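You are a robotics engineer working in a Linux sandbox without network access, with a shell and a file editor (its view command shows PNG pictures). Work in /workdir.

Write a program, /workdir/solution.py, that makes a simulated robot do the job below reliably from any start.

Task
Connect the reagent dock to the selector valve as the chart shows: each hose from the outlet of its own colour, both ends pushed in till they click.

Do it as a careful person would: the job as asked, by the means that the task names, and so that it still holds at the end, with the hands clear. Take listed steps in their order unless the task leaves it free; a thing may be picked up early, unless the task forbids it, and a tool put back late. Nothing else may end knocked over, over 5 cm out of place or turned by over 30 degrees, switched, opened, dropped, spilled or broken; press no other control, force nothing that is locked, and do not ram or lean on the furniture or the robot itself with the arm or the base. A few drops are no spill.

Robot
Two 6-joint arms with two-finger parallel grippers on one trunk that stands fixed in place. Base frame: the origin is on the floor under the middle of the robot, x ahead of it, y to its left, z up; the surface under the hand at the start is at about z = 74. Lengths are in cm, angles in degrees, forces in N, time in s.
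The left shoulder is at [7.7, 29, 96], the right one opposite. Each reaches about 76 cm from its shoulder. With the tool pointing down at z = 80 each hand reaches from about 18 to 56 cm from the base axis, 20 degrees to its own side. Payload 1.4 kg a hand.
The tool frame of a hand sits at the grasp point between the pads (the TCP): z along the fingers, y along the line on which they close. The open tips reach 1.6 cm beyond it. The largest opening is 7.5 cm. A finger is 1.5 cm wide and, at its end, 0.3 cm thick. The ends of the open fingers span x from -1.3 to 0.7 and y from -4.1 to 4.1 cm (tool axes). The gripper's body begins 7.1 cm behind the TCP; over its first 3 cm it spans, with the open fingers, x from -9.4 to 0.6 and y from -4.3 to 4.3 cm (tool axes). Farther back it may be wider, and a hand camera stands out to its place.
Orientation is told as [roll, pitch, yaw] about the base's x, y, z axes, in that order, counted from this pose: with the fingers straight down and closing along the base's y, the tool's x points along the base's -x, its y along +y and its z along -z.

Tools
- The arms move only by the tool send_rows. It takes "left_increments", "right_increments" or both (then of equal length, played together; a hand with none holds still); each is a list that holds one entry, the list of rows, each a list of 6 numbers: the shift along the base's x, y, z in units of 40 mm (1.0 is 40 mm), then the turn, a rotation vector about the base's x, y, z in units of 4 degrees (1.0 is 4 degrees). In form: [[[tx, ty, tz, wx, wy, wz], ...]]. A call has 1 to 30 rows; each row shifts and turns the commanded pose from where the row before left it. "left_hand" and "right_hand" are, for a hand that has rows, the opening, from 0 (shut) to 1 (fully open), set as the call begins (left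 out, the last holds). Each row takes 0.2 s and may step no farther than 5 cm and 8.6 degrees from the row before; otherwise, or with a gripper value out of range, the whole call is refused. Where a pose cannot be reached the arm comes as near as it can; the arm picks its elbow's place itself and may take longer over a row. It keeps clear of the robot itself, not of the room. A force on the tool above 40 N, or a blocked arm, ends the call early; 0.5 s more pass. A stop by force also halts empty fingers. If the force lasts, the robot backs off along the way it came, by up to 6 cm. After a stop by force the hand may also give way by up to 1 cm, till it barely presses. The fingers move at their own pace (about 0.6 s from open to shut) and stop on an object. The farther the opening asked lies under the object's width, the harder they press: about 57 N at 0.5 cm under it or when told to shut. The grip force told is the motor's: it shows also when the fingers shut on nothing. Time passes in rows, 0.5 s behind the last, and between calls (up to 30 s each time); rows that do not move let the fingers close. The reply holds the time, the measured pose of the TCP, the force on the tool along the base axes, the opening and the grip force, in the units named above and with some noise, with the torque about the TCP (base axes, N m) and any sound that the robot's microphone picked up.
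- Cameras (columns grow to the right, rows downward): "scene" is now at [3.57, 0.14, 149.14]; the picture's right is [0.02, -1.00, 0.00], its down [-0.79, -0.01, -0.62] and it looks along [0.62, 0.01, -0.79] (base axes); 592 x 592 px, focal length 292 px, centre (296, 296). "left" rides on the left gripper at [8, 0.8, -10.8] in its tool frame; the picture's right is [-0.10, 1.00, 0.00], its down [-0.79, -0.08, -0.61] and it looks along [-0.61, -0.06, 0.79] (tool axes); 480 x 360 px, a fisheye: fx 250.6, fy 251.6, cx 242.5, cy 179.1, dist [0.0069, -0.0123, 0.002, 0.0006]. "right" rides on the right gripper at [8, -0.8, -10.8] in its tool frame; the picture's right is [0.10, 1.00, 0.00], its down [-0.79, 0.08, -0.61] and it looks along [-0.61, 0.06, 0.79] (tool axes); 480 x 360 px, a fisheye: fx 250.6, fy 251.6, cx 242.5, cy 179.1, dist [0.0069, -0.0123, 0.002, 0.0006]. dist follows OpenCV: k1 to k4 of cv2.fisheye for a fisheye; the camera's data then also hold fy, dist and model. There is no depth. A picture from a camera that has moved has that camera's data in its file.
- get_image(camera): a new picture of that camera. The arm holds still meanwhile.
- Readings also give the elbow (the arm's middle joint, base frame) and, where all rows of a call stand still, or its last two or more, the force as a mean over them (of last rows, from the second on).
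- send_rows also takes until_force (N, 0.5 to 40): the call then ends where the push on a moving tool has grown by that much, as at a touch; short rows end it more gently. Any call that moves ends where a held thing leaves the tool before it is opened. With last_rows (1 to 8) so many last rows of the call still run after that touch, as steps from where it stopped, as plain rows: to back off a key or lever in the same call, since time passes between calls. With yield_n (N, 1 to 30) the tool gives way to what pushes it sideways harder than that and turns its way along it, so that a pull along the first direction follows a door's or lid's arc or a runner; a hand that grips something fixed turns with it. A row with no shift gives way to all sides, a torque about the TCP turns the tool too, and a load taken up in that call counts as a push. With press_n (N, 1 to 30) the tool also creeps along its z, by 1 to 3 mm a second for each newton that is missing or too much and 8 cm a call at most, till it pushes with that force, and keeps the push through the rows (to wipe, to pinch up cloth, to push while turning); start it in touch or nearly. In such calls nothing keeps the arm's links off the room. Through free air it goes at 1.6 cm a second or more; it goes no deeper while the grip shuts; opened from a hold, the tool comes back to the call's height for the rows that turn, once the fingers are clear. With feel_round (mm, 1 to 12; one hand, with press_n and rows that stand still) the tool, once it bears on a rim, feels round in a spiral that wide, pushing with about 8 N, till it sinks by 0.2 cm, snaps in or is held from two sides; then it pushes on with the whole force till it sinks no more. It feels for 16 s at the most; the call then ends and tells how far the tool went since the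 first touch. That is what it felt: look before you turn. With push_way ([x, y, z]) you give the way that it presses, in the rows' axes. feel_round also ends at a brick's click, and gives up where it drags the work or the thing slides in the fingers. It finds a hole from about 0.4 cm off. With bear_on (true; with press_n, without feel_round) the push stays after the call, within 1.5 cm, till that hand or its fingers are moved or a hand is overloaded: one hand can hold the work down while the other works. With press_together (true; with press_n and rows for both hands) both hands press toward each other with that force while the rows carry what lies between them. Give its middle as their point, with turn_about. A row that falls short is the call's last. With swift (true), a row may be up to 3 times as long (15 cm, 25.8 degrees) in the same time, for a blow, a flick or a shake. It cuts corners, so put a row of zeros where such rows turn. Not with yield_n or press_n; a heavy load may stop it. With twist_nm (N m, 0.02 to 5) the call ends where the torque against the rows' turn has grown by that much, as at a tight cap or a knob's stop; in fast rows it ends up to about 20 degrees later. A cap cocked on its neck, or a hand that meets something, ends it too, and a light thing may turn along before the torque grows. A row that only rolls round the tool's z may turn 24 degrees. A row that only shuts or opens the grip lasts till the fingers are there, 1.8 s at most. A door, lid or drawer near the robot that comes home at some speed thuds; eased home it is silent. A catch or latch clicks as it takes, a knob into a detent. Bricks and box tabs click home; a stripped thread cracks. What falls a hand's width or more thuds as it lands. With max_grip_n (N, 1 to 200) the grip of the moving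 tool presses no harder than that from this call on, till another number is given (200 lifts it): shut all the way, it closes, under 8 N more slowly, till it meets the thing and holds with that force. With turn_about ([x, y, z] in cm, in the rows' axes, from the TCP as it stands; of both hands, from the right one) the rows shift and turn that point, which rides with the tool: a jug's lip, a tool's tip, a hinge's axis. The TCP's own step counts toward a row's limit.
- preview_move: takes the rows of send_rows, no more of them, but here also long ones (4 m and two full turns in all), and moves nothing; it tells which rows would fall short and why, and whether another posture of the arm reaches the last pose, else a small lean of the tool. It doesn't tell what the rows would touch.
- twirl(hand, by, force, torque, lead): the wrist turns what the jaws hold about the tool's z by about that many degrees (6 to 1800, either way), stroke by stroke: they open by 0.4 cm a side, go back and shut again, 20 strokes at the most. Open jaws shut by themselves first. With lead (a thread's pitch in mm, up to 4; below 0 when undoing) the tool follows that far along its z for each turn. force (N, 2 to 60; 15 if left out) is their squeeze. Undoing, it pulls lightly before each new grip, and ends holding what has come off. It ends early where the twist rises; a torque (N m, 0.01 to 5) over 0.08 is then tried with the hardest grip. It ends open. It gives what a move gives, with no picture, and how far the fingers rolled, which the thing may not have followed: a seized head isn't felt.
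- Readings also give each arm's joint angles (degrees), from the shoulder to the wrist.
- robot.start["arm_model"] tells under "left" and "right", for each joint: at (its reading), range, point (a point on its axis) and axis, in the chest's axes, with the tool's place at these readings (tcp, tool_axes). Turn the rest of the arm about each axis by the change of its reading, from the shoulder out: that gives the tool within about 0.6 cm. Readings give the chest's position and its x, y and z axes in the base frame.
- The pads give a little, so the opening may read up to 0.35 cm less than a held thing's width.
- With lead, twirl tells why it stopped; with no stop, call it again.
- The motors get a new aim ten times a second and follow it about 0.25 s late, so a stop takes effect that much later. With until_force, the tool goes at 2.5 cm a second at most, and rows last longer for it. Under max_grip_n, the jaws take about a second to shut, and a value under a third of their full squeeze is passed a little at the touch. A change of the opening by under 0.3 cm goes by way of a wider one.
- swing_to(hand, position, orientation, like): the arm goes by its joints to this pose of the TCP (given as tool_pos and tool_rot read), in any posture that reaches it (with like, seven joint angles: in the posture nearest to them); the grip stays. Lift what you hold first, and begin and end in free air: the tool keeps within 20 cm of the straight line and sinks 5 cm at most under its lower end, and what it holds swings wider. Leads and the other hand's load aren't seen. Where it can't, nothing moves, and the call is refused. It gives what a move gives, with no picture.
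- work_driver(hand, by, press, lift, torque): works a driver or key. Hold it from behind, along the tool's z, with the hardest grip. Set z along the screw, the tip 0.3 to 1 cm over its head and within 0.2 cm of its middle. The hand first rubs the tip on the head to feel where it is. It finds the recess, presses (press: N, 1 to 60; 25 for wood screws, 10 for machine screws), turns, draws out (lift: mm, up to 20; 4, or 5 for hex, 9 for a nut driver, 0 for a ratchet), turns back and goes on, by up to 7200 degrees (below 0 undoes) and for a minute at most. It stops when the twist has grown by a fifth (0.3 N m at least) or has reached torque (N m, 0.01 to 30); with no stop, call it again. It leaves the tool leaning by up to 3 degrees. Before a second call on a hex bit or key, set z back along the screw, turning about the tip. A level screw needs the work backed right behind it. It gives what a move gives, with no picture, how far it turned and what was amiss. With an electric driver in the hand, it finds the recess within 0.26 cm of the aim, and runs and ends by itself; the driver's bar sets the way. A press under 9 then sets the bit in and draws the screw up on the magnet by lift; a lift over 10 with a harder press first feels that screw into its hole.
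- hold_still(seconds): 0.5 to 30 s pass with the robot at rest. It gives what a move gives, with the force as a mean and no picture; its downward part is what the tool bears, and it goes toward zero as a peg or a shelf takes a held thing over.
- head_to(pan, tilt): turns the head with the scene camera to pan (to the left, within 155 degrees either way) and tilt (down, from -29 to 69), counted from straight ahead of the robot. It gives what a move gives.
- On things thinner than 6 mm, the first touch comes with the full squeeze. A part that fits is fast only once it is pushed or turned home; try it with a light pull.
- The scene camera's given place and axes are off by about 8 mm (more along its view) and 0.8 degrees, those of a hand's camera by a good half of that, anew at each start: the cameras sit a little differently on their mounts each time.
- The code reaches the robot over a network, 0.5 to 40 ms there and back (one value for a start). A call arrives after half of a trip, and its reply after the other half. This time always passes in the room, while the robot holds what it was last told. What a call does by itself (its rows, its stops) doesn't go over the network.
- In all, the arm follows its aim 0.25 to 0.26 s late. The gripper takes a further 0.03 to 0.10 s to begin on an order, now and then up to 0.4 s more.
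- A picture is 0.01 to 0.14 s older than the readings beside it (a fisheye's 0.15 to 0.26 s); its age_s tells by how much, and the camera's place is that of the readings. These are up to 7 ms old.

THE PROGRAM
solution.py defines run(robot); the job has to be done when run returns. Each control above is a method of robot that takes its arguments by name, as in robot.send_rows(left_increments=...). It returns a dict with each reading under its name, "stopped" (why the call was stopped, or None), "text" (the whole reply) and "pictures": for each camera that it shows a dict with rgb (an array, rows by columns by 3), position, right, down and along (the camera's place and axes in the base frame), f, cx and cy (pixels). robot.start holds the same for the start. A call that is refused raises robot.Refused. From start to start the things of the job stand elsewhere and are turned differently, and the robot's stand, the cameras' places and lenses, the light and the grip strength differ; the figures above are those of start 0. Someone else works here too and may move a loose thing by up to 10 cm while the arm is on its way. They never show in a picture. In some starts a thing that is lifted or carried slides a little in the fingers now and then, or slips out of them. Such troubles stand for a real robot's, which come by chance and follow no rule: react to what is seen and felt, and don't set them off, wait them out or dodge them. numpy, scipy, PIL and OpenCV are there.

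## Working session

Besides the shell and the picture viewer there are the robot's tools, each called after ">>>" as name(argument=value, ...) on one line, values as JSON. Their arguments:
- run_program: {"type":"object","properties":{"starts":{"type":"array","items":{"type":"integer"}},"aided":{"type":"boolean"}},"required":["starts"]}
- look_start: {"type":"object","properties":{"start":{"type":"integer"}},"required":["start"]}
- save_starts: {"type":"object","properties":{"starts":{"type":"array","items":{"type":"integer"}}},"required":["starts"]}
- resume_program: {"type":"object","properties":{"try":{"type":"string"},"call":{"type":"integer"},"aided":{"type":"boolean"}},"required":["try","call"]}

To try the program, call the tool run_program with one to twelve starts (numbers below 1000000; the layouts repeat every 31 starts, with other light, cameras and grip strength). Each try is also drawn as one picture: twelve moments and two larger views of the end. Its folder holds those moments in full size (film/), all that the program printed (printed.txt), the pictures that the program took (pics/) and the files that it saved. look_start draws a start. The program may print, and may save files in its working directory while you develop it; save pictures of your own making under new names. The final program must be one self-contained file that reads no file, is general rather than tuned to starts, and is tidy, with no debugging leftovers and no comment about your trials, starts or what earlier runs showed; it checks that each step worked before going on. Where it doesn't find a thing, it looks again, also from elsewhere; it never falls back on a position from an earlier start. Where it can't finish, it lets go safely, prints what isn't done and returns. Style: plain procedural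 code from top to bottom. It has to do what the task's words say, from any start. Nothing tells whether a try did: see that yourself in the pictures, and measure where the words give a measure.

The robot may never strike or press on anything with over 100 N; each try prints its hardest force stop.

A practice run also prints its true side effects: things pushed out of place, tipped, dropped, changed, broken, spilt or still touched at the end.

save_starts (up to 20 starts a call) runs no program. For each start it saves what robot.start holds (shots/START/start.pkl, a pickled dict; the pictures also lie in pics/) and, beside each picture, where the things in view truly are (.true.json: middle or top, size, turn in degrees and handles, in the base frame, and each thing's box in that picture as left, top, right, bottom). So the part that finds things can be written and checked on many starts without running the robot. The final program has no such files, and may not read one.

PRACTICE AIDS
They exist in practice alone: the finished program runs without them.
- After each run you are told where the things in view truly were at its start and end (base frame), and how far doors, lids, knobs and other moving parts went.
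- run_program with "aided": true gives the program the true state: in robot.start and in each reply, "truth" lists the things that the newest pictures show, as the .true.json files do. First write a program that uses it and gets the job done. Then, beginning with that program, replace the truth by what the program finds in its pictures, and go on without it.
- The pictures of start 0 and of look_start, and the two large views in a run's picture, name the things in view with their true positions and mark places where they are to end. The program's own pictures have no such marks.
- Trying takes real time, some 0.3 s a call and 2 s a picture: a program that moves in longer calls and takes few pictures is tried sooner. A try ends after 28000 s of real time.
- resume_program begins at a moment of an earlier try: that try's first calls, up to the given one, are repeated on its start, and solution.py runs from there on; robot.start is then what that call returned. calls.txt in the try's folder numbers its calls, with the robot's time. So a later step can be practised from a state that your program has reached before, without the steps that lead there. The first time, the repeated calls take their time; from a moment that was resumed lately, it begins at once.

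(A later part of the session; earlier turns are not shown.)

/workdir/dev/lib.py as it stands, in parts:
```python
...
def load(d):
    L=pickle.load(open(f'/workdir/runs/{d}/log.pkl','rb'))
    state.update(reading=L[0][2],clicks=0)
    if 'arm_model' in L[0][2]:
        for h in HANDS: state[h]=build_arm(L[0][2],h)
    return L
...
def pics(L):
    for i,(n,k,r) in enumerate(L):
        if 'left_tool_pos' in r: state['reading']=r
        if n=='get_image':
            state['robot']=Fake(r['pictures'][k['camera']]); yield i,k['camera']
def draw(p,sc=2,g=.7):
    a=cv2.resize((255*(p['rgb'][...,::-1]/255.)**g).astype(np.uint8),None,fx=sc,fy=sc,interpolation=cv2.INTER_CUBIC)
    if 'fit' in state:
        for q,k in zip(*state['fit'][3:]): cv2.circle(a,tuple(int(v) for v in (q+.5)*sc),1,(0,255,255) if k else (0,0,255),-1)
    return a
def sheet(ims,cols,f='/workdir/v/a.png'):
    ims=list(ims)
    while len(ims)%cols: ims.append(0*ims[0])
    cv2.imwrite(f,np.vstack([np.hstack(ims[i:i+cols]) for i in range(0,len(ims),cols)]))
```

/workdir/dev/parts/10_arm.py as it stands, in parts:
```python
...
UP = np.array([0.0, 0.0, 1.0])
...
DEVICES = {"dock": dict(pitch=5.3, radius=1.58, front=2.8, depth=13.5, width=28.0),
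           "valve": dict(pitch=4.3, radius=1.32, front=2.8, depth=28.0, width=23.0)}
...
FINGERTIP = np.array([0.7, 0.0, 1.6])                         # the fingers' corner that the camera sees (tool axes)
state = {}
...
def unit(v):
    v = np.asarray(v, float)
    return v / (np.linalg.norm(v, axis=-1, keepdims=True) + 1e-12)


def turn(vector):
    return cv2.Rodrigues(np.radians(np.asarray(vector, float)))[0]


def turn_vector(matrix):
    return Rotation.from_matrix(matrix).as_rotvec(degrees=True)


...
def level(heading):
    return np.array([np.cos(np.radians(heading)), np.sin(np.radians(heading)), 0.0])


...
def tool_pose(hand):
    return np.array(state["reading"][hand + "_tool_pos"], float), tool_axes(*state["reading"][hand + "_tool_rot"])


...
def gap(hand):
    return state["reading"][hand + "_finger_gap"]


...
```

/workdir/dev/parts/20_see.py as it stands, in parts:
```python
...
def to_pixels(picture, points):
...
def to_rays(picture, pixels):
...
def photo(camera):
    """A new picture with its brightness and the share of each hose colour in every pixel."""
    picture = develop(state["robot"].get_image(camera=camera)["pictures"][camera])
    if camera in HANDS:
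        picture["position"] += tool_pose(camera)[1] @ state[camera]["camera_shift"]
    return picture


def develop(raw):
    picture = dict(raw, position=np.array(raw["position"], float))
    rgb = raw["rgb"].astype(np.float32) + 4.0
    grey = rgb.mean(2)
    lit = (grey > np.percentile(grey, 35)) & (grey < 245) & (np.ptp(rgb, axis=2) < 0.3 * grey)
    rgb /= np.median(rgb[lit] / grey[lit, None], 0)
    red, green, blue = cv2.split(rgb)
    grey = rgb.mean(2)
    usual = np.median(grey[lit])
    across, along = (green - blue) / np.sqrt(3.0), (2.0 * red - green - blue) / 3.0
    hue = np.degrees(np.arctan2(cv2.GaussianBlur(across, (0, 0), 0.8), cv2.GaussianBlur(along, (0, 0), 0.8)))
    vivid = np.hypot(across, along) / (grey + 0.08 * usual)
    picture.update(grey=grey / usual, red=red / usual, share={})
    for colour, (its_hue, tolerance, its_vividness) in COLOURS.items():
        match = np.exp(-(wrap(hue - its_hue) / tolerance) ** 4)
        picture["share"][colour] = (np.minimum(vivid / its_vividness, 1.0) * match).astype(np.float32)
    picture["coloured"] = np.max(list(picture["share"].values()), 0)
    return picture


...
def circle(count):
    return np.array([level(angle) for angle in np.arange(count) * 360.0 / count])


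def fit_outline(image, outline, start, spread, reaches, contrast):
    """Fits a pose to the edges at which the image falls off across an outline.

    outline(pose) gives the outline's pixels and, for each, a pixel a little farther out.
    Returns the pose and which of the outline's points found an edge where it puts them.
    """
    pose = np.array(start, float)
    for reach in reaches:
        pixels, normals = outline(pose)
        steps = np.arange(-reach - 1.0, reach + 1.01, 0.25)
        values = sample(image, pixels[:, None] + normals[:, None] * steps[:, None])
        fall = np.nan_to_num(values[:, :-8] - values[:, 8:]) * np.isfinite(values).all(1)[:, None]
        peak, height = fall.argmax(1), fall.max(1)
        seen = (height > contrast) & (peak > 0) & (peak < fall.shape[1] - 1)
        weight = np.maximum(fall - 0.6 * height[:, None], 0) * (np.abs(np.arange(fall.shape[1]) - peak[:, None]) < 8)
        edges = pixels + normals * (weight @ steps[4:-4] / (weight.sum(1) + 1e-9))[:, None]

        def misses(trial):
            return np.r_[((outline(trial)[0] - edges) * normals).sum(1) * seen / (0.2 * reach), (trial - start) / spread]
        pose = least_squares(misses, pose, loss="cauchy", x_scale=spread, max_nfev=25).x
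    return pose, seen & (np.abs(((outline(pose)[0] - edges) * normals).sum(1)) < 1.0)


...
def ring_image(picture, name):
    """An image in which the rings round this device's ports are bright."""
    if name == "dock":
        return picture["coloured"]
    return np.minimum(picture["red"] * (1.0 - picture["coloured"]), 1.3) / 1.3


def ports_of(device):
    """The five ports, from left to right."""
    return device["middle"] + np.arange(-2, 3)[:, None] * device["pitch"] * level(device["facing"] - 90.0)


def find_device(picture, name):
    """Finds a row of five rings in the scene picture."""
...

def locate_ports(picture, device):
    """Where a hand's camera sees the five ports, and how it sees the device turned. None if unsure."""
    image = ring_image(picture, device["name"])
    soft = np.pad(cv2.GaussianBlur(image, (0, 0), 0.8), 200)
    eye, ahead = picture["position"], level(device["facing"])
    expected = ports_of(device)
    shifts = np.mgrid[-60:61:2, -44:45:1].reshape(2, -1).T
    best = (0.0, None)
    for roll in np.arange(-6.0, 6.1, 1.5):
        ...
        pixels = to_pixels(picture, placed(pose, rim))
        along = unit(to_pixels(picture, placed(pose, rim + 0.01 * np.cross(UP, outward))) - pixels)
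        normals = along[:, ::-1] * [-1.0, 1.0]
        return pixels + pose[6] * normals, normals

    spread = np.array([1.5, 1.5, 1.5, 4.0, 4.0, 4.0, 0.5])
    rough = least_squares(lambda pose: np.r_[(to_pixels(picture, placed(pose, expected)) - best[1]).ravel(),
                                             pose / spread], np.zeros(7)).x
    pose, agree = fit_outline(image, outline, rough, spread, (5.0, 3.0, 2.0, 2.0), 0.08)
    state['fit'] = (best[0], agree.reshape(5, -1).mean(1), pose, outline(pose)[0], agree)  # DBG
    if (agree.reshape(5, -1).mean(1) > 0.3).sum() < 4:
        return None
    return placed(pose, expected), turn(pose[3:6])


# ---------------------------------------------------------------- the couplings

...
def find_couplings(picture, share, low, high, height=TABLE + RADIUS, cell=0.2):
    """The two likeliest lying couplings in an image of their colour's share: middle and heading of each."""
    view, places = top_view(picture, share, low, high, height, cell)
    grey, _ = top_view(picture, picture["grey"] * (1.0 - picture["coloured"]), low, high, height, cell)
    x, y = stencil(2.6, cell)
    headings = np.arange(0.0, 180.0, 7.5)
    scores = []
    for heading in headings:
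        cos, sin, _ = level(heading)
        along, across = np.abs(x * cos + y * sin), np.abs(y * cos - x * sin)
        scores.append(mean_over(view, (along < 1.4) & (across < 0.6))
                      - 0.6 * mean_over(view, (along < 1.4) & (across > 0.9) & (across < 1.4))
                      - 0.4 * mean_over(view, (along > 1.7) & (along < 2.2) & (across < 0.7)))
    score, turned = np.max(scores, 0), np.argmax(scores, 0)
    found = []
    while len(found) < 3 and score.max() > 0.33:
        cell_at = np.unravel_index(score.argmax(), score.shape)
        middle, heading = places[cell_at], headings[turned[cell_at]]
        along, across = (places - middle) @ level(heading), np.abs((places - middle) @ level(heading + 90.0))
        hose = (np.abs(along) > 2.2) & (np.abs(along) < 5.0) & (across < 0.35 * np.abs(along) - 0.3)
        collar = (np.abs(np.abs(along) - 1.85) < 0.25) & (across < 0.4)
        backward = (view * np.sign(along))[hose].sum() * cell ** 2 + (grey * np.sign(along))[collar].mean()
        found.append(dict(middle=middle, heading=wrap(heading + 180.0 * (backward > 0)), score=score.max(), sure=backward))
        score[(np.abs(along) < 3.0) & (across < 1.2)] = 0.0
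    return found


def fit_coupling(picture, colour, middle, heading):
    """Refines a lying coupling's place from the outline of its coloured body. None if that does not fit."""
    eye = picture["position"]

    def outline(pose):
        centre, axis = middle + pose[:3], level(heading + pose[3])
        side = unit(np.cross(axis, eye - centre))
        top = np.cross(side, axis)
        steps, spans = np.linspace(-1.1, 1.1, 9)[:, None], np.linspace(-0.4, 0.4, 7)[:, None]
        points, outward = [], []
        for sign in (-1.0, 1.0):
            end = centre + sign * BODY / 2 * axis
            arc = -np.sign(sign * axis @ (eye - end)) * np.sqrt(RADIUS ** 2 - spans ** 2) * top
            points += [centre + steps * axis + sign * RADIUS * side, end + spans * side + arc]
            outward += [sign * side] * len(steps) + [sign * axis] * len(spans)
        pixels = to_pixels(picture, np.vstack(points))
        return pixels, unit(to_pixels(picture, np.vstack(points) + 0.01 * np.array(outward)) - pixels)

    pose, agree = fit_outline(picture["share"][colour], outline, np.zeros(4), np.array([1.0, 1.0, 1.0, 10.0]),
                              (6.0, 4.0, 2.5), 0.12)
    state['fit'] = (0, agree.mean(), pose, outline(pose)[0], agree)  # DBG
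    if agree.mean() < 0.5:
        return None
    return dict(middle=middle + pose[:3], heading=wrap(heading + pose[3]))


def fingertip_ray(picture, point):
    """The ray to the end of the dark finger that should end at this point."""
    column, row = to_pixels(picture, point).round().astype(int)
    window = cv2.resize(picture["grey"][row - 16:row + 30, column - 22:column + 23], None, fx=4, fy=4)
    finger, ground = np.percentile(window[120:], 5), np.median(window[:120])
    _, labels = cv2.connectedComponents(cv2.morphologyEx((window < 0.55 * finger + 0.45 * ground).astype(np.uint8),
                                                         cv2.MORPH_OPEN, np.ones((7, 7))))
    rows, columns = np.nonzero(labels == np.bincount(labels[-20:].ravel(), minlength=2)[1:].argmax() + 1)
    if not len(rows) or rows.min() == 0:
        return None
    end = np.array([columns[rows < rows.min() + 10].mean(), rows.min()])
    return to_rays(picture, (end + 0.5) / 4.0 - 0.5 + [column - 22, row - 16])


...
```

```bash
cd /workdir; python3 - <<'E'
p='/workdir/dev/parts/20_see.py'
s=open(p).read()
s=s[:s.index("def fingertip_ray")]+'''def fingertip_ray(picture, darkness, point):
    """The ray to the end of the finger that should end near this point."""
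    column, row = to_pixels(picture, point).round().astype(int)
    window = cv2.resize(darkness[row - 30:row + 36, column - 30:column + 31], None, fx=4, fy=4)
    finger = (window > 0.5 * np.percentile(window, 98)).astype(np.uint8)
    count, labels, sizes, _ = cv2.connectedComponentsWithStats(cv2.morphologyEx(finger, cv2.MORPH_OPEN, np.ones((7, 7))))
    if count < 2:
        return None
    rows, columns = np.nonzero(labels == 1 + sizes[1:, cv2.CC_STAT_AREA].argmax())
    end = np.array([columns[rows < rows.min() + 10].mean(), rows.min()])
    return to_rays(picture, (end + 0.5) / 4.0 - 0.5 + [column - 30, row - 30]) if rows.min() > 0 else None


def camera_shift(hand, background):
    """How far the hand's camera sits off its told place, from where it sees the open fingers' ends."""
    picture = photo(hand)
    darkness = np.clip(1.0 - picture["grey"] / background["grey"], 0.0, 1.0)
    place, axes = tool_pose(hand)
    ends = [place + axes @ (FINGERTIP + [0.0, side * (gap(hand) / 2 + 0.16), 0.0]) for side in (-1, 1)]
    rays = [fingertip_ray(picture, darkness, end) for end in ends]
    if any(ray is None for ray in rays):
        return None
    crossing = [np.eye(3) - np.outer(ray, ray) for ray in rays]
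    eye = np.linalg.solve(sum(crossing), sum(c @ end for c, end in zip(crossing, ends)))
    shift = axes.T @ (eye - picture["position"])
    return shift if np.linalg.norm(shift) < 2.5 else None
'''
s=s.replace("while len(found) < 3 and score.max() > 0.33:","while len(found) < 2 and score.max() > 0.42:")
open(p,'w').write(s)
E
cat > dev/t7.py <<'E'
import sys,time; sys.path.insert(0,'dev')
from lib import *
A=[]
for s in (1,2,4,6,7,8,9,11,12,13,16,18):
    L=load(f'016_start{s}'); out=[]
    bg={k['camera']:develop(r['pictures'][k['camera']]) for n,k,r in L[-2:]}
    for i,cam in pics(L[:-2]):
        if cam!='scene': out.append(camera_shift(cam,bg[cam]))
    print(s,*out); A+=out
print(np.mean(A,0),np.std(A,0))
ims=[]
for s in (0,3,5):
    L=load(f'010_start{s}')
    for i,cam in pics(L):
        p=photo(cam)
        if cam=='scene': devs={n:find_device(p,n) for n in DEVICES}; continue
        d=devs['dock' if cam=='left' else 'valve']; t0=time.time(); state.pop('fit',0); r=locate_ports(p,d)
        print(s,i,cam,tool_pose(cam)[0]-d['middle'],state['reading'][cam+'_tool_rot'],r and (r[0][2]-d['middle'],turn_vector(r[1])),state.get('fit',[0,0])[:2],round(time.time()-t0,1)); ims.append(draw(p,1)[:200])
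sheet(ims,4)
E
python3 dev/t7.py | sed 's/array//g; s/np.float32//g'
```

```text
1 [ 0.22 -0.4  -0.29] [-0.59  0.07  0.6 ]
2 [ 0.61 -0.   -0.15] [-0.76  0.92  0.59]
4 [-0.2   0.37  1.56] [-0.01 -0.22  0.61]
6 [0.22 0.01 1.28] [ 0.39 -0.15 -0.36]
7 [-0.2  -0.25  1.24] [-0.23  0.28 -0.  ]
8 [0.01 0.24 0.91] [ 0.5   1.13 -0.11]
9 [0.42 0.09 0.69] [ 0.34  0.03 -0.43]
11 [ 0.14 -0.45  0.99] [-0.44  0.2   0.91]
12 [-0.28  0.1   0.86] [-0.22  0.52 -0.02]
13 [ 0.22 -0.24  1.19] [ 0.82  0.45 -1.05]
16 [0.22 0.45 0.48] [-0.28 -0.03  0.33]
18 [ 0.23 -0.11  1.16] [ 0.16  0.23 -0.17]
[0.05 0.14 0.45] [0.38 0.37 0.66]
0 8 left [-9.19  0.16 11.7 ] [-0.1, -34.6, 0.3] (([-0.29, -0.93,  1.76]), ([-1.67, -2.82,  0.29])) ((0.45), ([1., 1., 1., 1., 1.])) 0.4
0 11 left [-7.01  8.06  9.76] [0.2, -63.1, -0.2] (([-0.82, -0.3 ,  2.08]), ([-0.71, -3.54,  0.23])) ((0.45), ([1., 1., 1., 1., 1.])) 0.4
0 14 left [-3.92  8.21  7.98] [0.3, -63.4, 0.2] (([2.32, 0.4 , 2.71]), ([-0.15,  6.27,  7.97])) ((0.45), ([0.78, 0.78, 0.94, 0.89, 0.83])) 0.5
0 17 left [-1.83  8.01  8.03] [-0.1, -63.2, 0.1] (([ 2.7 , -0.06,  2.36]), ([-0.07,  6.49,  6.74])) ((0.43722844), ([0.69, 0.75, 0.78, 0.94, 0.81])) 0.5
0 20 left [-2.11  7.94  5.79] [0.0, -62.6, -0.1] (([1.03, 0.78, 2.56]), ([-1.04,  5.08,  6.34])) ((0.43416414), ([0.86, 0.92, 0.81, 0.67, 0.86])) 0.5
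0 23 left [-2.02  7.98  7.74] [0.0, -62.9, 0.0] (([ 2.87, -0.06,  2.39]), ([0.05, 7.5 , 8.57])) ((0.44014835), ([0.83, 0.83, 0.94, 0.81, 0.67])) 0.5
0 26 left [-1.95  8.02  7.84] [-0.1, -49.9, 0.1] (([-0.8 , -0.22,  1.54]), ([-0.42, -3.55,  0.39])) ((0.45), ([1., 1., 1., 1., 1.])) 0.4
0 29 left [-1.9   8.08  4.84] [-0.1, -50.1, 0.1] (([2.81, 0.31, 2.39]), ([-0.04,  8.28,  8.29])) ((0.40371817), ([0.72, 0.75, 0.94, 0.89, 0.78])) 0.4
0 32 left [-7.04 -8.02  9.83] [-0.3, -63.1, 0.0] (([ 3.86, -0.36,  1.98]), ([-3.79, 11.71, -2.18])) ((0.45), ([0.92, 1.  , 1.  , 1.  , 0.97])) 0.5
0 35 left [-4.18 -7.92  7.73] [0.5, -62.9, -0.7] (([-1.39, -0.92,  1.35]), ([-2.81, -3.07, -0.07])) ((0.45), ([1., 1., 1., 1., 1.])) 0.4
0 38 left [-2.   -8.01  7.89] [-0.3, -63.2, 0.2] (([-1.44, -0.94,  1.2 ]), ([-2.8 , -2.91, -0.  ])) ((0.44261122), ([0.58, 1.  , 1.  , 1.  , 1.  ])) 0.4
0 41 left [-1.85 -7.97  5.99] [-0.1, -63.3, 0.2] (([ 2.01, -0.61,  1.94]), ([-3.31,  4.49, -7.17])) ((0.37732062), ([0.64, 0.83, 0.89, 0.81, 0.67])) 0.5
0 44 left [-2.07 -8.    7.6 ] [-0.1, -62.6, -0.3] (([-1.43, -0.87,  1.41]), ([-2.74, -2.92,  0.16])) ((0.43704158), ([0.56, 1.  , 1.  , 1.  , 1.  ])) 0.4
0 47 left [-1.98 -7.96  7.85] [0.1, -50.0, -0.2] (([ 2.93, -0.71,  1.72]), ([-3.92, 19.41, -4.25])) ((0.45), ([0.58, 0.92, 0.92, 1.  , 1.  ])) 0.6
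0 50 left [-1.96 -7.94  4.66] [0.1, -49.9, -0.2] (([-1.27, -0.98,  1.4 ]), ([-2.62, -3.16, -0.04])) ((0.45), ([0.64, 1.  , 1.  , 1.  , 1.  ])) 0.4
0 55 right [-7.92 -0.36 11.94] [0.0, -35.0, 0.0] (([-1.38,  1.88,  0.94]), ([ 2.93, -2.87, -2.64])) ((0.45), ([1., 1., 1., 1., 1.])) 0.4
0 58 right [-5.91  7.71  9.8 ] [0.7, -63.1, -0.8] (([-2.42,  2.42,  0.23]), ([ 5.17, -2.66, -1.53])) ((0.43060026), ([1., 1., 1., 1., 1.])) 0.4
0 61 right [-3.04  7.71  7.87] [0.4, -63.1, -0.2] (([ 0.6 , -2.59, -0.4 ]), ([ 2.38, -5.6 , -6.9 ])) ((0.31969684), ([0.5 , 0.75, 0.53, 0.86, 0.  ])) 0.5
0 64 right [-1.14  7.72  7.7 ] [-0.4, -62.9, 0.3] (([-2.53,  2.17, -0.06]), ([ 4.82, -2.63, -1.68])) ((0.33876863), ([1.  , 1.  , 1.  , 1.  , 0.69])) 0.4
0 67 right [-1.03  7.71  5.83] [-0.1, -63.0, 0.1] (([-2.61,  2.04,  0.27]), ([ 4.8 , -3.07, -1.72])) ((0.27529934), ([1.  , 1.  , 1.  , 1.  , 0.69])) 0.4
0 70 right [-1.01  7.72  7.55] [-0.5, -62.7, 0.4] (([-2.49,  2.16,  0.2 ]), ([ 4.88, -2.9 , -1.7 ])) ((0.35412657), ([1.  , 1.  , 1.  , 1.  , 0.75])) 0.4
0 73 right [-1.04  7.8   7.88] [0.1, -50.1, 0.2] (([-2.41,  2.37,  0.11]), ([ 4.28, -2.77, -2.07])) ((0.37861168), ([1., 1., 1., 1., 1.])) 0.4
0 76 right [-1.02  7.75  4.85] [-0.1, -50.1, 0.3] (([-2.56,  2.07,  0.36]), ([ 4.19, -2.9 , -2.13])) ((0.28533083), ([1., 1., 1., 1., 1.])) 0.4
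0 79 right [-6.01 -8.68  9.56] [-0.5, -63.0, 0.1] (([-1.66,  2.27,  1.41]), ([ 3.84, -2.74, -1.52])) ((0.34316063), ([1., 1., 1., 1., 1.])) 0.4
0 82 right [-2.88 -8.2   7.99] [0.3, -63.2, -0.1] (([-1.73,  1.94,  1.32]), ([ 3.67, -2.86, -1.96])) ((0.32753474), ([1., 1., 1., 1., 1.])) 0.4
0 85 right [-1.1  -8.31  7.72] [-0.2, -62.8, 0.1] (([2.45, 1.95, 1.18]), ([ 5.6 , -5.96,  3.2 ])) ((0.26876324), ([0.58, 0.36, 0.42, 0.25, 0.53])) 0.6
0 88 right [-1.15 -8.4   5.63] [-0.6, -62.4, 0.3] (([2.2 , 1.66, 1.61]), ([ 4.04, -6.42,  1.08])) ((0.26923516), ([0.58, 0.56, 0.56, 0.36, 0.61])) 0.4
0 91 right [-0.99 -8.32  7.75] [-0.2, -62.9, 0.1] (([2.07, 1.93, 1.24]), ([ 5.7 , -3.98,  3.29])) ((0.26846415), ([0.53, 0.31, 0.36, 0.33, 0.64])) 0.5
0 94 right [-0.92 -8.4   7.85] [-0.1, -50.2, -0.2] (([-1.46,  1.98,  1.09]), ([ 3.01, -2.91, -2.56])) ((0.4392314), ([0.94, 1.  , 1.  , 1.  , 1.  ])) 0.4
0 97 right [-0.96 -8.36  4.61] [-0.2, -49.9, 0.0] (([-1.65,  1.89,  1.34]), ([ 3.05, -3.09, -2.48])) ((0.2938424), ([0.81, 1.  , 1.  , 1.  , 1.  ])) 0.4
3 8 left [-7.6  -1.13 11.88] [-0.4, -35.2, 0.3] (([ 0.39, -0.67, -1.18]), ([-0.07,  3.55,  1.39])) ((0.45), ([1., 1., 1., 1., 1.])) 0.4
3 11 left [-5.65  6.87  9.67] [0.0, -63.0, -0.3] (([ 0.63, -1.3 , -1.13]), ([-0.75,  3.26,  0.9 ])) ((0.45), ([1., 1., 1., 1., 1.])) 0.4
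3 14 left [-2.58  7.02  7.76] [0.1, -62.7, 0.1] (([ 0.7 , -1.26, -0.91]), ([-0.75,  3.02,  1.1 ])) ((0.43892685), ([1., 1., 1., 1., 1.])) 0.4
3 17 left [-0.65  7.    7.75] [0.0, -62.8, 0.0] (([ 0.62, -1.32, -0.8 ]), ([-0.64,  3.  ,  1.21])) ((0.42157283), ([1.  , 0.97, 1.  , 1.  , 1.  ])) 0.4
3 20 left [-0.38  6.95  5.86] [-0.2, -63.2, 0.1] (([ 3.82, -0.24, -0.42]), ([-0.34, 10.61,  7.62])) ((0.40915257), ([0.64, 0.92, 0.92, 0.86, 0.89])) 0.5
3 23 left [-0.62  7.    7.75] [0.2, -62.9, 0.0] (([ 0.55, -1.43, -0.85]), ([-0.79,  3.09,  0.81])) ((0.42628628), ([1.  , 0.94, 1.  , 1.  , 1.  ])) 0.3
3 26 left [-0.77  7.    7.74] [0.2, -49.4, -0.1] (([ 0.57, -1.49, -0.71]), ([-0.57,  3.04,  1.13])) ((0.45), ([1., 1., 1., 1., 1.])) 0.3
3 29 left [-0.39  6.99  5.14] [0.0, -50.6, 0.1] (([ 0.61, -1.38, -0.72]), ([-0.65,  3.07,  1.09])) ((0.41876382), ([1., 1., 1., 1., 1.])) 0.3
3 32 left [-5.54 -8.93  9.95] [0.1, -63.2, 0.2] (([ 4.21, -0.02, -0.57]), ([-2.16, 18.79, -4.92])) ((0.45), ([0.89, 0.89, 0.92, 1.  , 0.94])) 0.5
3 35 left [-2.66 -9.03  7.61] [0.4, -62.7, -0.4] (([ 0.73, -0.58, -0.84]), ([-0.11,  2.74,  0.84])) ((0.45), ([0.94, 1.  , 1.  , 1.  , 1.  ])) 0.3
3 38 left [-0.56 -9.23  7.98] [-0.7, -63.1, 0.2] (([ 0.56, -0.83, -0.8 ]), ([-0.14,  3.07,  0.61])) ((0.45), ([0.53, 1.  , 1.  , 1.  , 1.  ])) 0.3
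3 41 left [-0.7  -8.9   5.74] [-0.2, -63.1, 0.2] (([ 4.5 , -0.16, -0.55]), ([-1.41, 10.95, -4.84])) ((0.39732677), ([0.86, 0.94, 0.97, 1.  , 0.97])) 0.5
3 44 left [-0.53 -9.07  7.81] [0.2, -63.0, -0.3] (([ 0.57, -0.69, -0.77]), ([0.04, 3.11, 0.76])) ((0.45), ([0.53, 1.  , 1.  , 1.  , 1.  ])) 0.3
3 47 left [-0.71 -8.97  7.78] [0.3, -49.9, -0.3] (([ 0.55, -0.55, -0.7 ]), ([-0.02,  2.92,  1.05])) ((0.45), ([0.89, 1.  , 1.  , 1.  , 1.  ])) 0.3
3 50 left [-0.82 -8.84  4.37] [0.6, -49.5, -0.5] (([ 0.7 , -0.59, -0.6 ]), ([-0.04,  3.01,  1.04])) ((0.45), ([0.67, 1.  , 1.  , 1.  , 1.  ])) 0.3
3 55 right [-6.67 -3.31 12.09] [0.4, -35.4, -0.2] (([ 0.61, -1.99, -0.75]), ([-0.85,  1.56, -0.15])) ((0.45), ([1., 1., 1., 1., 1.])) 0.3
3 58 right [-5.01  4.29  9.54] [-1.1, -62.6, 0.9] (([ 0.48, -1.9 , -0.21]), ([-0.63,  1.16, -0.43])) ((0.4418096), ([1., 1., 1., 1., 1.])) 0.4
3 61 right [-1.76  4.63  7.87] [0.1, -63.1, -0.1] (([ 0.44, -1.79, -0.14]), ([-0.44,  1.09, -0.47])) ((0.3803677), ([1., 1., 1., 1., 1.])) 0.3
3 64 right [0.08 4.54 7.68] [-0.3, -62.9, 0.3] (([ 0.44, -1.91, -0.1 ]), ([-0.69,  1.31, -0.7 ])) ((0.37593815), ([1., 1., 1., 1., 1.])) 0.4
3 67 right [0.58 4.97 6.32] [1.5, -63.6, -1.3] (([ 0.46, -1.84, -0.  ]), ([-0.45,  1.07, -0.65])) ((0.31330302), ([1., 1., 1., 1., 1.])) 0.4
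3 70 right [0.15 4.57 7.69] [-0.3, -62.8, 0.3] (([ 0.46, -1.88, -0.02]), ([-0.45,  1.17, -0.64])) ((0.36940628), ([1., 1., 1., 1., 1.])) 0.3
3 73 right [-0.05  4.62  7.52] [-0.3, -49.6, 0.4] (([ 0.52, -2.03, -0.13]), ([-0.75,  1.15, -0.65])) ((0.40956077), ([1., 1., 1., 1., 1.])) 0.3
3 76 right [0.25 4.73 4.65] [0.2, -50.1, -0.1] (([ 0.54, -1.85,  0.03]), ([-0.64,  0.85, -0.36])) ((0.366679), ([1., 1., 1., 1., 1.])) 0.4
3 79 right [ -4.99 -11.71   9.44] [-0.4, -62.7, 0.0] (([ 0.71, -1.7 , -0.74]), ([-0.67,  1.95, -0.87])) ((0.4158186), ([1., 1., 1., 1., 1.])) 0.3
3 82 right [ -1.67 -11.37   8.08] [0.3, -63.5, -0.2] (([ 0.62, -1.5 , -0.63]), ([-0.53,  2.08, -0.74])) ((0.40352973), ([1., 1., 1., 1., 1.])) 0.3
3 85 right [  0.11 -11.51   7.68] [0.1, -62.8, -0.1] (([ 0.66, -1.48, -0.52]), ([-0.63,  1.82, -0.96])) ((0.41815567), ([0.64, 1.  , 1.  , 1.  , 1.  ])) 0.3
3 88 right [  0.46 -11.36   6.  ] [0.3, -63.3, -0.3] (([ 0.67, -1.43, -0.42]), ([-0.59,  1.78, -0.84])) ((0.33545628), ([0.42, 1.  , 1.  , 1.  , 1.  ])) 0.3
3 91 right [  0.08 -11.43   7.66] [-0.3, -62.7, 0.3] (([ 0.53, -1.37, -0.56]), ([-0.72,  1.93, -0.75])) ((0.40806803), ([0.64, 1.  , 1.  , 1.  , 1.  ])) 0.3
3 94 right [  0.07 -11.4    7.73] [-0.5, -49.6, 0.4] (([ 0.6 , -1.56, -0.58]), ([-0.74,  1.84, -0.66])) ((0.45), ([1., 1., 1., 1., 1.])) 0.2
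3 97 right [  0.11 -11.4    4.36] [-0.4, -49.5, 0.3] (([ 0.57, -1.32, -0.48]), ([-0.76,  1.65, -0.42])) ((0.40401882), ([0.92, 1.  , 1.  , 1.  , 1.  ])) 0.3
5 8 left [-9.03 -0.92 11.93] [-0.3, -35.2, 0.0] (([ 2.97, -0.1 ,  0.48]), ([-0.13, 32.07,  0.29])) ((0.45), ([1.  , 1.  , 1.  , 1.  , 0.97])) 0.4
5 11 left [-7.43  7.31  9.9 ] [-0.2, -63.0, 0.0] (([-1.28, -0.18,  0.41]), ([-1.58, -1.27,  2.53])) ((0.45), ([1., 1., 1., 1., 1.])) 0.3
5 14 left [-4.47  7.38  7.67] [0.4, -62.8, -0.4] (([2.42, 0.11, 0.89]), ([-0.58, 12.2 ,  3.43])) ((0.45), ([0.92, 1.  , 0.97, 0.83, 0.72])) 0.4
5 17 left [-2.38  7.41  7.78] [0.7, -62.9, -0.6] (([ 3.33, -0.59,  0.49]), ([-0.03, 11.57,  6.42])) ((0.45), ([0.78, 0.81, 0.86, 0.81, 0.72])) 0.4
5 20 left [-2.32  7.39  5.88] [0.1, -62.8, 0.0] (([2.77, 0.17, 0.75]), ([-0.52,  7.08,  5.87])) ((0.43832868), ([0.89, 0.92, 0.92, 0.92, 0.86])) 0.3
5 23 left [-2.36  7.36  7.72] [-0.1, -62.7, 0.1] (([ 2.83, -0.61,  0.6 ]), ([ 0.35, 12.12,  8.3 ])) ((0.45), ([0.86, 0.86, 0.78, 0.86, 0.72])) 0.5
5 26 left [-2.03  7.21  8.15] [-0.1, -50.5, 0.1] (([-1.47, -0.18,  0.13]), ([-0.98, -1.21,  2.78])) ((0.45), ([1., 1., 1., 1., 1.])) 0.3
5 29 left [-2.16  7.25  4.86] [0.0, -50.4, 0.0] (([ 2.07, -0.07,  0.86]), ([ 0.69, 11.49,  8.46])) ((0.45), ([0.86, 0.72, 0.75, 0.81, 0.67])) 0.5
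5 32 left [-7.34 -8.7   9.91] [0.1, -62.9, -0.1] (([ 1.41, -0.43,  0.4 ]), ([-2.62, 15.64, -3.51])) ((0.45), ([0.86, 0.89, 0.92, 0.97, 0.86])) 0.4
5 35 left [-4.24 -8.81  7.85] [-0.5, -63.1, 0.5] (([ 1.66, -0.48,  0.41]), ([-2.84, 12.04, -5.48])) ((0.45), ([0.72, 0.94, 0.92, 0.94, 0.89])) 0.5
5 38 left [-2.35 -8.71  7.8 ] [0.2, -62.8, -0.2] (([ 1.32, -0.37,  0.41]), ([-3.32, 13.06, -8.3 ])) ((0.45), ([0.67, 0.89, 0.69, 0.83, 0.72])) 0.4
5 41 left [-2.21 -8.7   5.9 ] [0.2, -62.8, -0.1] (([ 1.62, -0.26,  0.36]), ([-2.85,  7.93, -6.57])) ((0.44117728), ([0.61, 0.94, 0.89, 0.89, 0.83])) 0.4
5 44 left [-2.33 -8.62  7.7 ] [0.8, -62.8, -0.8] (([ 1.44, -0.3 ,  0.41]), ([-3.13, 11.5 , -6.21])) ((0.45), ([0.72, 0.86, 0.81, 0.75, 0.69])) 0.5
5 47 left [-2.18 -8.87  8.1 ] [-0.2, -50.3, 0.1] (([ 2.21, -0.39,  0.15]), ([-3.16, 22.62, -7.41])) ((0.45), ([0.42, 0.83, 0.83, 0.78, 0.81])) 0.5
5 50 left [-2.29 -8.76  4.7 ] [0.1, -50.1, -0.1] (([ 1.51, -0.19,  0.51]), ([-2.72, 12.18, -5.84])) ((0.45), ([0.67, 0.92, 0.81, 0.81, 0.75])) 0.4
5 55 right [-9.72 -1.1  11.5 ] [0.1, -34.4, 0.0] (([-0.66,  1.11,  0.73]), ([ 3.09, -3.08,  4.14])) ((0.45), ([1., 1., 1., 1., 1.])) 0.3
5 58 right [-7.36  6.81  9.88] [0.4, -63.0, -0.6] (([-1.02,  0.8 ,  0.69]), ([ 2.23, -2.12,  3.95])) ((0.45), ([1., 1., 1., 1., 1.])) 0.3
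5 61 right [-4.56  7.02  7.88] [-0.1, -62.9, 0.3] (([-0.91,  0.33,  0.73]), ([ 2.14, -2.47,  3.87])) ((0.3777061), ([1., 1., 1., 1., 1.])) 0.3
5 64 right [-2.4   7.19  8.16] [0.3, -63.5, 0.1] (([-0.98,  0.27,  0.72]), ([ 1.85, -2.58,  4.08])) ((0.34437478), ([1., 1., 1., 1., 1.])) 0.3
5 67 right [-2.49  6.89  5.77] [-0.6, -62.9, 0.6] (([-0.95,  0.09,  0.93]), ([ 2.05, -2.42,  3.82])) ((0.25075173), ([1., 1., 1., 1., 1.])) 0.3
5 70 right [-2.52  7.05  8.07] [0.2, -63.1, 0.0] (([-0.99,  0.25,  0.71]), ([ 2.  , -2.62,  3.97])) ((0.35852084), ([1., 1., 1., 1., 1.])) 0.3
5 73 right [-2.52  6.92  7.91] [-0.1, -50.1, 0.1] (([-0.71,  0.29,  0.47]), ([ 2.65, -2.67,  3.92])) ((0.4044784), ([1., 1., 1., 1., 1.])) 0.3
5 76 right [-2.39  6.89  4.82] [-0.1, -50.1, 0.1] (([-0.81,  0.09,  0.59]), ([ 2.6 , -2.71,  3.86])) ((0.35013613), ([1., 1., 1., 1., 1.])) 0.3
5 79 right [-7.57 -8.98  9.65] [0.5, -62.8, -0.1] (([-1.21,  0.17,  1.6 ]), ([ 0.23, -3.71,  4.35])) ((0.40333706), ([1., 1., 1., 1., 1.])) 0.3
5 82 right [-4.51 -9.09  7.84] [-0.3, -63.0, 0.3] (([-1.41,  0.14,  1.54]), ([ 0.13, -3.43,  4.63])) ((0.37150902), ([0.75, 1.  , 1.  , 1.  , 1.  ])) 0.4
5 85 right [-2.51 -9.01  7.83] [0.1, -63.1, 0.0] (([-1.51, -0.12,  1.2 ]), ([-0.04, -3.66,  4.28])) ((0.4227852), ([0.78, 1.  , 1.  , 1.  , 1.  ])) 0.3
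5 88 right [-2.56 -9.08  5.71] [-0.2, -62.7, 0.2] (([-1.48, -0.12,  1.48]), ([-0.02, -3.62,  4.49])) ((0.36283788), ([0.17, 0.5 , 1.  , 1.  , 1.  ])) 0.4
5 91 right [-2.52 -9.03  7.73] [0.1, -63.0, 0.0] (([-1.47, -0.15,  1.33]), ([-0.02, -3.63,  4.28])) ((0.4228301), ([0.78, 1.  , 1.  , 1.  , 1.  ])) 0.3
5 94 right [-2.63 -9.03  7.7 ] [0.2, -49.7, 0.0] (([-1.14, -0.15,  1.25]), ([ 0.85, -3.96,  4.28])) ((0.45), ([1., 1., 1., 1., 1.])) 0.3
5 97 right [-2.19 -8.97  5.26] [0.4, -50.7, -0.2] (([-1.36, -0.21,  1.08]), ([ 0.81, -3.48,  4.45])) ((0.40897465), ([1., 1., 1., 1., 1.])) 0.4
```

```bash
cd /workdir; python3 - <<'E'
p='/workdir/dev/parts/20_see.py'
s=open(p).read()
a=s.index("def locate_ports"); b=s.index("# ---------------------------------------------------------------- the couplings")
s=s[:a]+'''def ring_rows(picture, image, device, expected, scope):
    """The likeliest places in the picture for a row of five rings, as the pixels of their middles."""
    soft = np.pad(cv2.GaussianBlur(image, (0, 0), 0.8), 200)
    eye = picture["position"]
    wide, high = round(70 * scope), round(50 * scope)
    shifts = np.mgrid[-wide:wide + 1:2, -high:high + 1].reshape(2, -1).T
    rows = []
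    for roll in 1.5 * np.arange(-round(4 * scope), round(4 * scope) + 1):
        for nearer in 0.8 * np.arange(-round(3 * scope), round(3 * scope) + 1):
            ports = eye + (expected - eye - nearer * unit(expected[2] - eye)) @ turn(roll * level(device["facing"])).T
            means = []
            for scale in (0.8, 1.3):
                rims = np.clip(to_pixels(picture, ports[:, None] + scale * device["radius"] * circle(12)), -99, 499)
                at = rims.round().astype(int) + 200 + shifts[:, None, None]
                means.append(soft[at[..., 1], at[..., 0]])
            score = np.minimum(means[0] - means[1], 0.4).mean((1, 2))
            rows += [(score[i], to_pixels(picture, ports) + shifts[i]) for i in np.argsort(-score)[:300:3]]
    distinct = []
    for score, row in sorted(rows, key=lambda entry: -entry[0]):
        if len(distinct) < 5 and score > 0.08 and all(np.abs(row - other).mean() > 3.5 for other in distinct):
            distinct.append(row)
    return distinct


def locate_ports(picture, device, expected, tilt, scope):
    """Where a hand's camera sees the five ports and how it sees the device tilted; None if it is unsure."""
    image, eye = ring_image(picture, device["name"]), picture["position"]
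    centres, outward = np.repeat(expected, 36, 0), np.tile(circle(36), (5, 1)) @ tilt.T
    rim, onward = centres + device["radius"] * outward, np.cross(tilt @ UP, outward)
    spread = np.array([1.5, 1.5, 1.5, 4.0, 4.0, 4.0, 0.5]) * max(scope, 0.4)

    def placed(pose, points):
        return eye + (points - eye) @ turn(pose[3:6]).T + pose[:3]

    def outline(pose):
        pixels = to_pixels(picture, placed(pose, rim))
        normals = unit(to_pixels(picture, placed(pose, rim + 0.01 * onward)) - pixels)[:, ::-1] * [-1.0, 1.0]
        return pixels + pose[6] * normals, normals

    best, best_score = None, 0.42
    state.pop('fit', 0)  # DBG
    for row in ring_rows(picture, image, device, expected, scope):
        rough = least_squares(lambda pose: np.r_[(to_pixels(picture, placed(pose, expected)) - row).ravel() / 1.5,
                                                 pose / spread], np.zeros(7)).x
        pose, agree = fit_outline(image, outline, rough, spread, (5.0, 3.0, 2.0, 2.0), 0.08)
        each = agree.reshape(5, -1).mean(1)
        score = each.mean() - 0.03 * np.sum((pose / spread) ** 2)
        if score > best_score and (each > 0.3).sum() >= (5 if scope > 0.5 else 3):
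            best, best_score = (placed(pose, expected), turn(pose[3:6]) @ tilt), score
            state['fit'] = (score, each, pose, outline(pose)[0], agree)  # DBG
        if best_score > 0.8:
            break
    return best


'''+s[b:]
s=s.replace("* normals).sum(1)) < 1.0)","* normals).sum(1)) < tolerance)").replace("def fit_outline(image, outline, start, spread, reaches, contrast):","def fit_outline(image, outline, start, spread, reaches, contrast, tolerance):").replace("(5.0, 3.0, 2.0, 2.0), 0.08)","(5.0, 3.0, 2.0, 2.0), 0.08, 0.5)").replace("(6.0, 4.0, 2.5), 0.12)","(6.0, 4.0, 2.5), 0.12, 1.2)")
s=s.replace("outline(pose) gives the outline's pixels and, for each, a pixel a little farther out.","outline(pose) gives the outline's pixels and their outward normals.")
open(p,'w').write(s)
E
cat > dev/t8.py <<'E'
import sys,time; sys.path.insert(0,'dev')
from lib import *
for s in (0,3,5):
    L=load(f'010_start{s}'); last={}; out={'left':[], 'right':[]}; t0=time.time()
    for i,cam in pics(L):
        p=photo(cam)
        if cam=='scene': devs={n:find_device(p,n) for n in DEVICES}; continue
        d=devs['dock' if cam=='left' else 'valve']; r=locate_ports(p,d,ports_of(d),np.eye(3),1); sc=state.get('fit',[0])[0]
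        n=locate_ports(p,d,*last[cam],.2) if cam in last else r
        if n: last[cam]=n
        out[cam].append('%.2f/%.2f%s'%(sc,state.get('fit',[0])[0],'' if r and n and np.abs(r[0]-n[0]).max()<.25 else '!(%s)'%(r and n and np.abs(r[0]-n[0]).max().round(1))))
    print(s,round(time.time()-t0)); print(*out['left']); print(*out['right'])
E
python3 dev/t8.py
```

```text
0 38
0.95/0.95 0.94/0.91 0.89/0.95 0.77/0.82 0.00/0.64!(None) 0.75/0.80 0.92/0.96 0.81/0.85 0.92/0.89 0.91/0.97 0.82/0.90 0.73/0.81 0.81/0.88 0.92/0.97 0.83/0.91
0.82/0.82 0.77/0.79 0.75/0.96 0.71/0.90 0.69/0.89 0.72/0.91 0.78/0.94 0.77/0.95 0.80/0.00!(None) 0.80/0.00!(None) 0.70/0.64 0.00/0.49!(None) 0.70/0.77 0.79/0.85 0.72/0.77
3 23
0.93/0.93 0.93/0.97 0.91/0.96 0.88/0.93 0.00/0.80!(None) 0.88/0.93 0.90/0.96 0.87/0.92 0.96/0.89 0.95/0.98 0.86/0.89 0.86/0.88 0.86/0.89 0.93/0.96 0.86/0.90
0.93/0.93 0.95/0.97 0.95/0.99 0.95/0.98 0.94/0.98 0.93/0.98 0.93/0.97 0.92/0.97 0.95/0.91 0.95/0.93 0.89/0.87 0.83/0.80 0.89/0.87 0.95/0.94 0.94/0.90
5 31
0.92/0.92 0.92/0.98 0.89/0.96 0.80/0.86 0.00/0.81!(None) 0.80/0.84 0.90/0.91 0.81/0.87 0.93/0.93 0.91/0.96 0.83/0.86 0.78/0.83 0.82/0.85 0.86/0.85 0.83/0.87
0.87/0.87 0.90/0.96 0.90/0.97 0.88/0.97 0.83/0.90 0.88/0.96 0.85/0.92 0.86/0.96 0.87/0.70 0.74/0.65 0.81/0.73 0.00/0.59!(None) 0.79/0.71 0.86/0.78 0.84/0.71
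```

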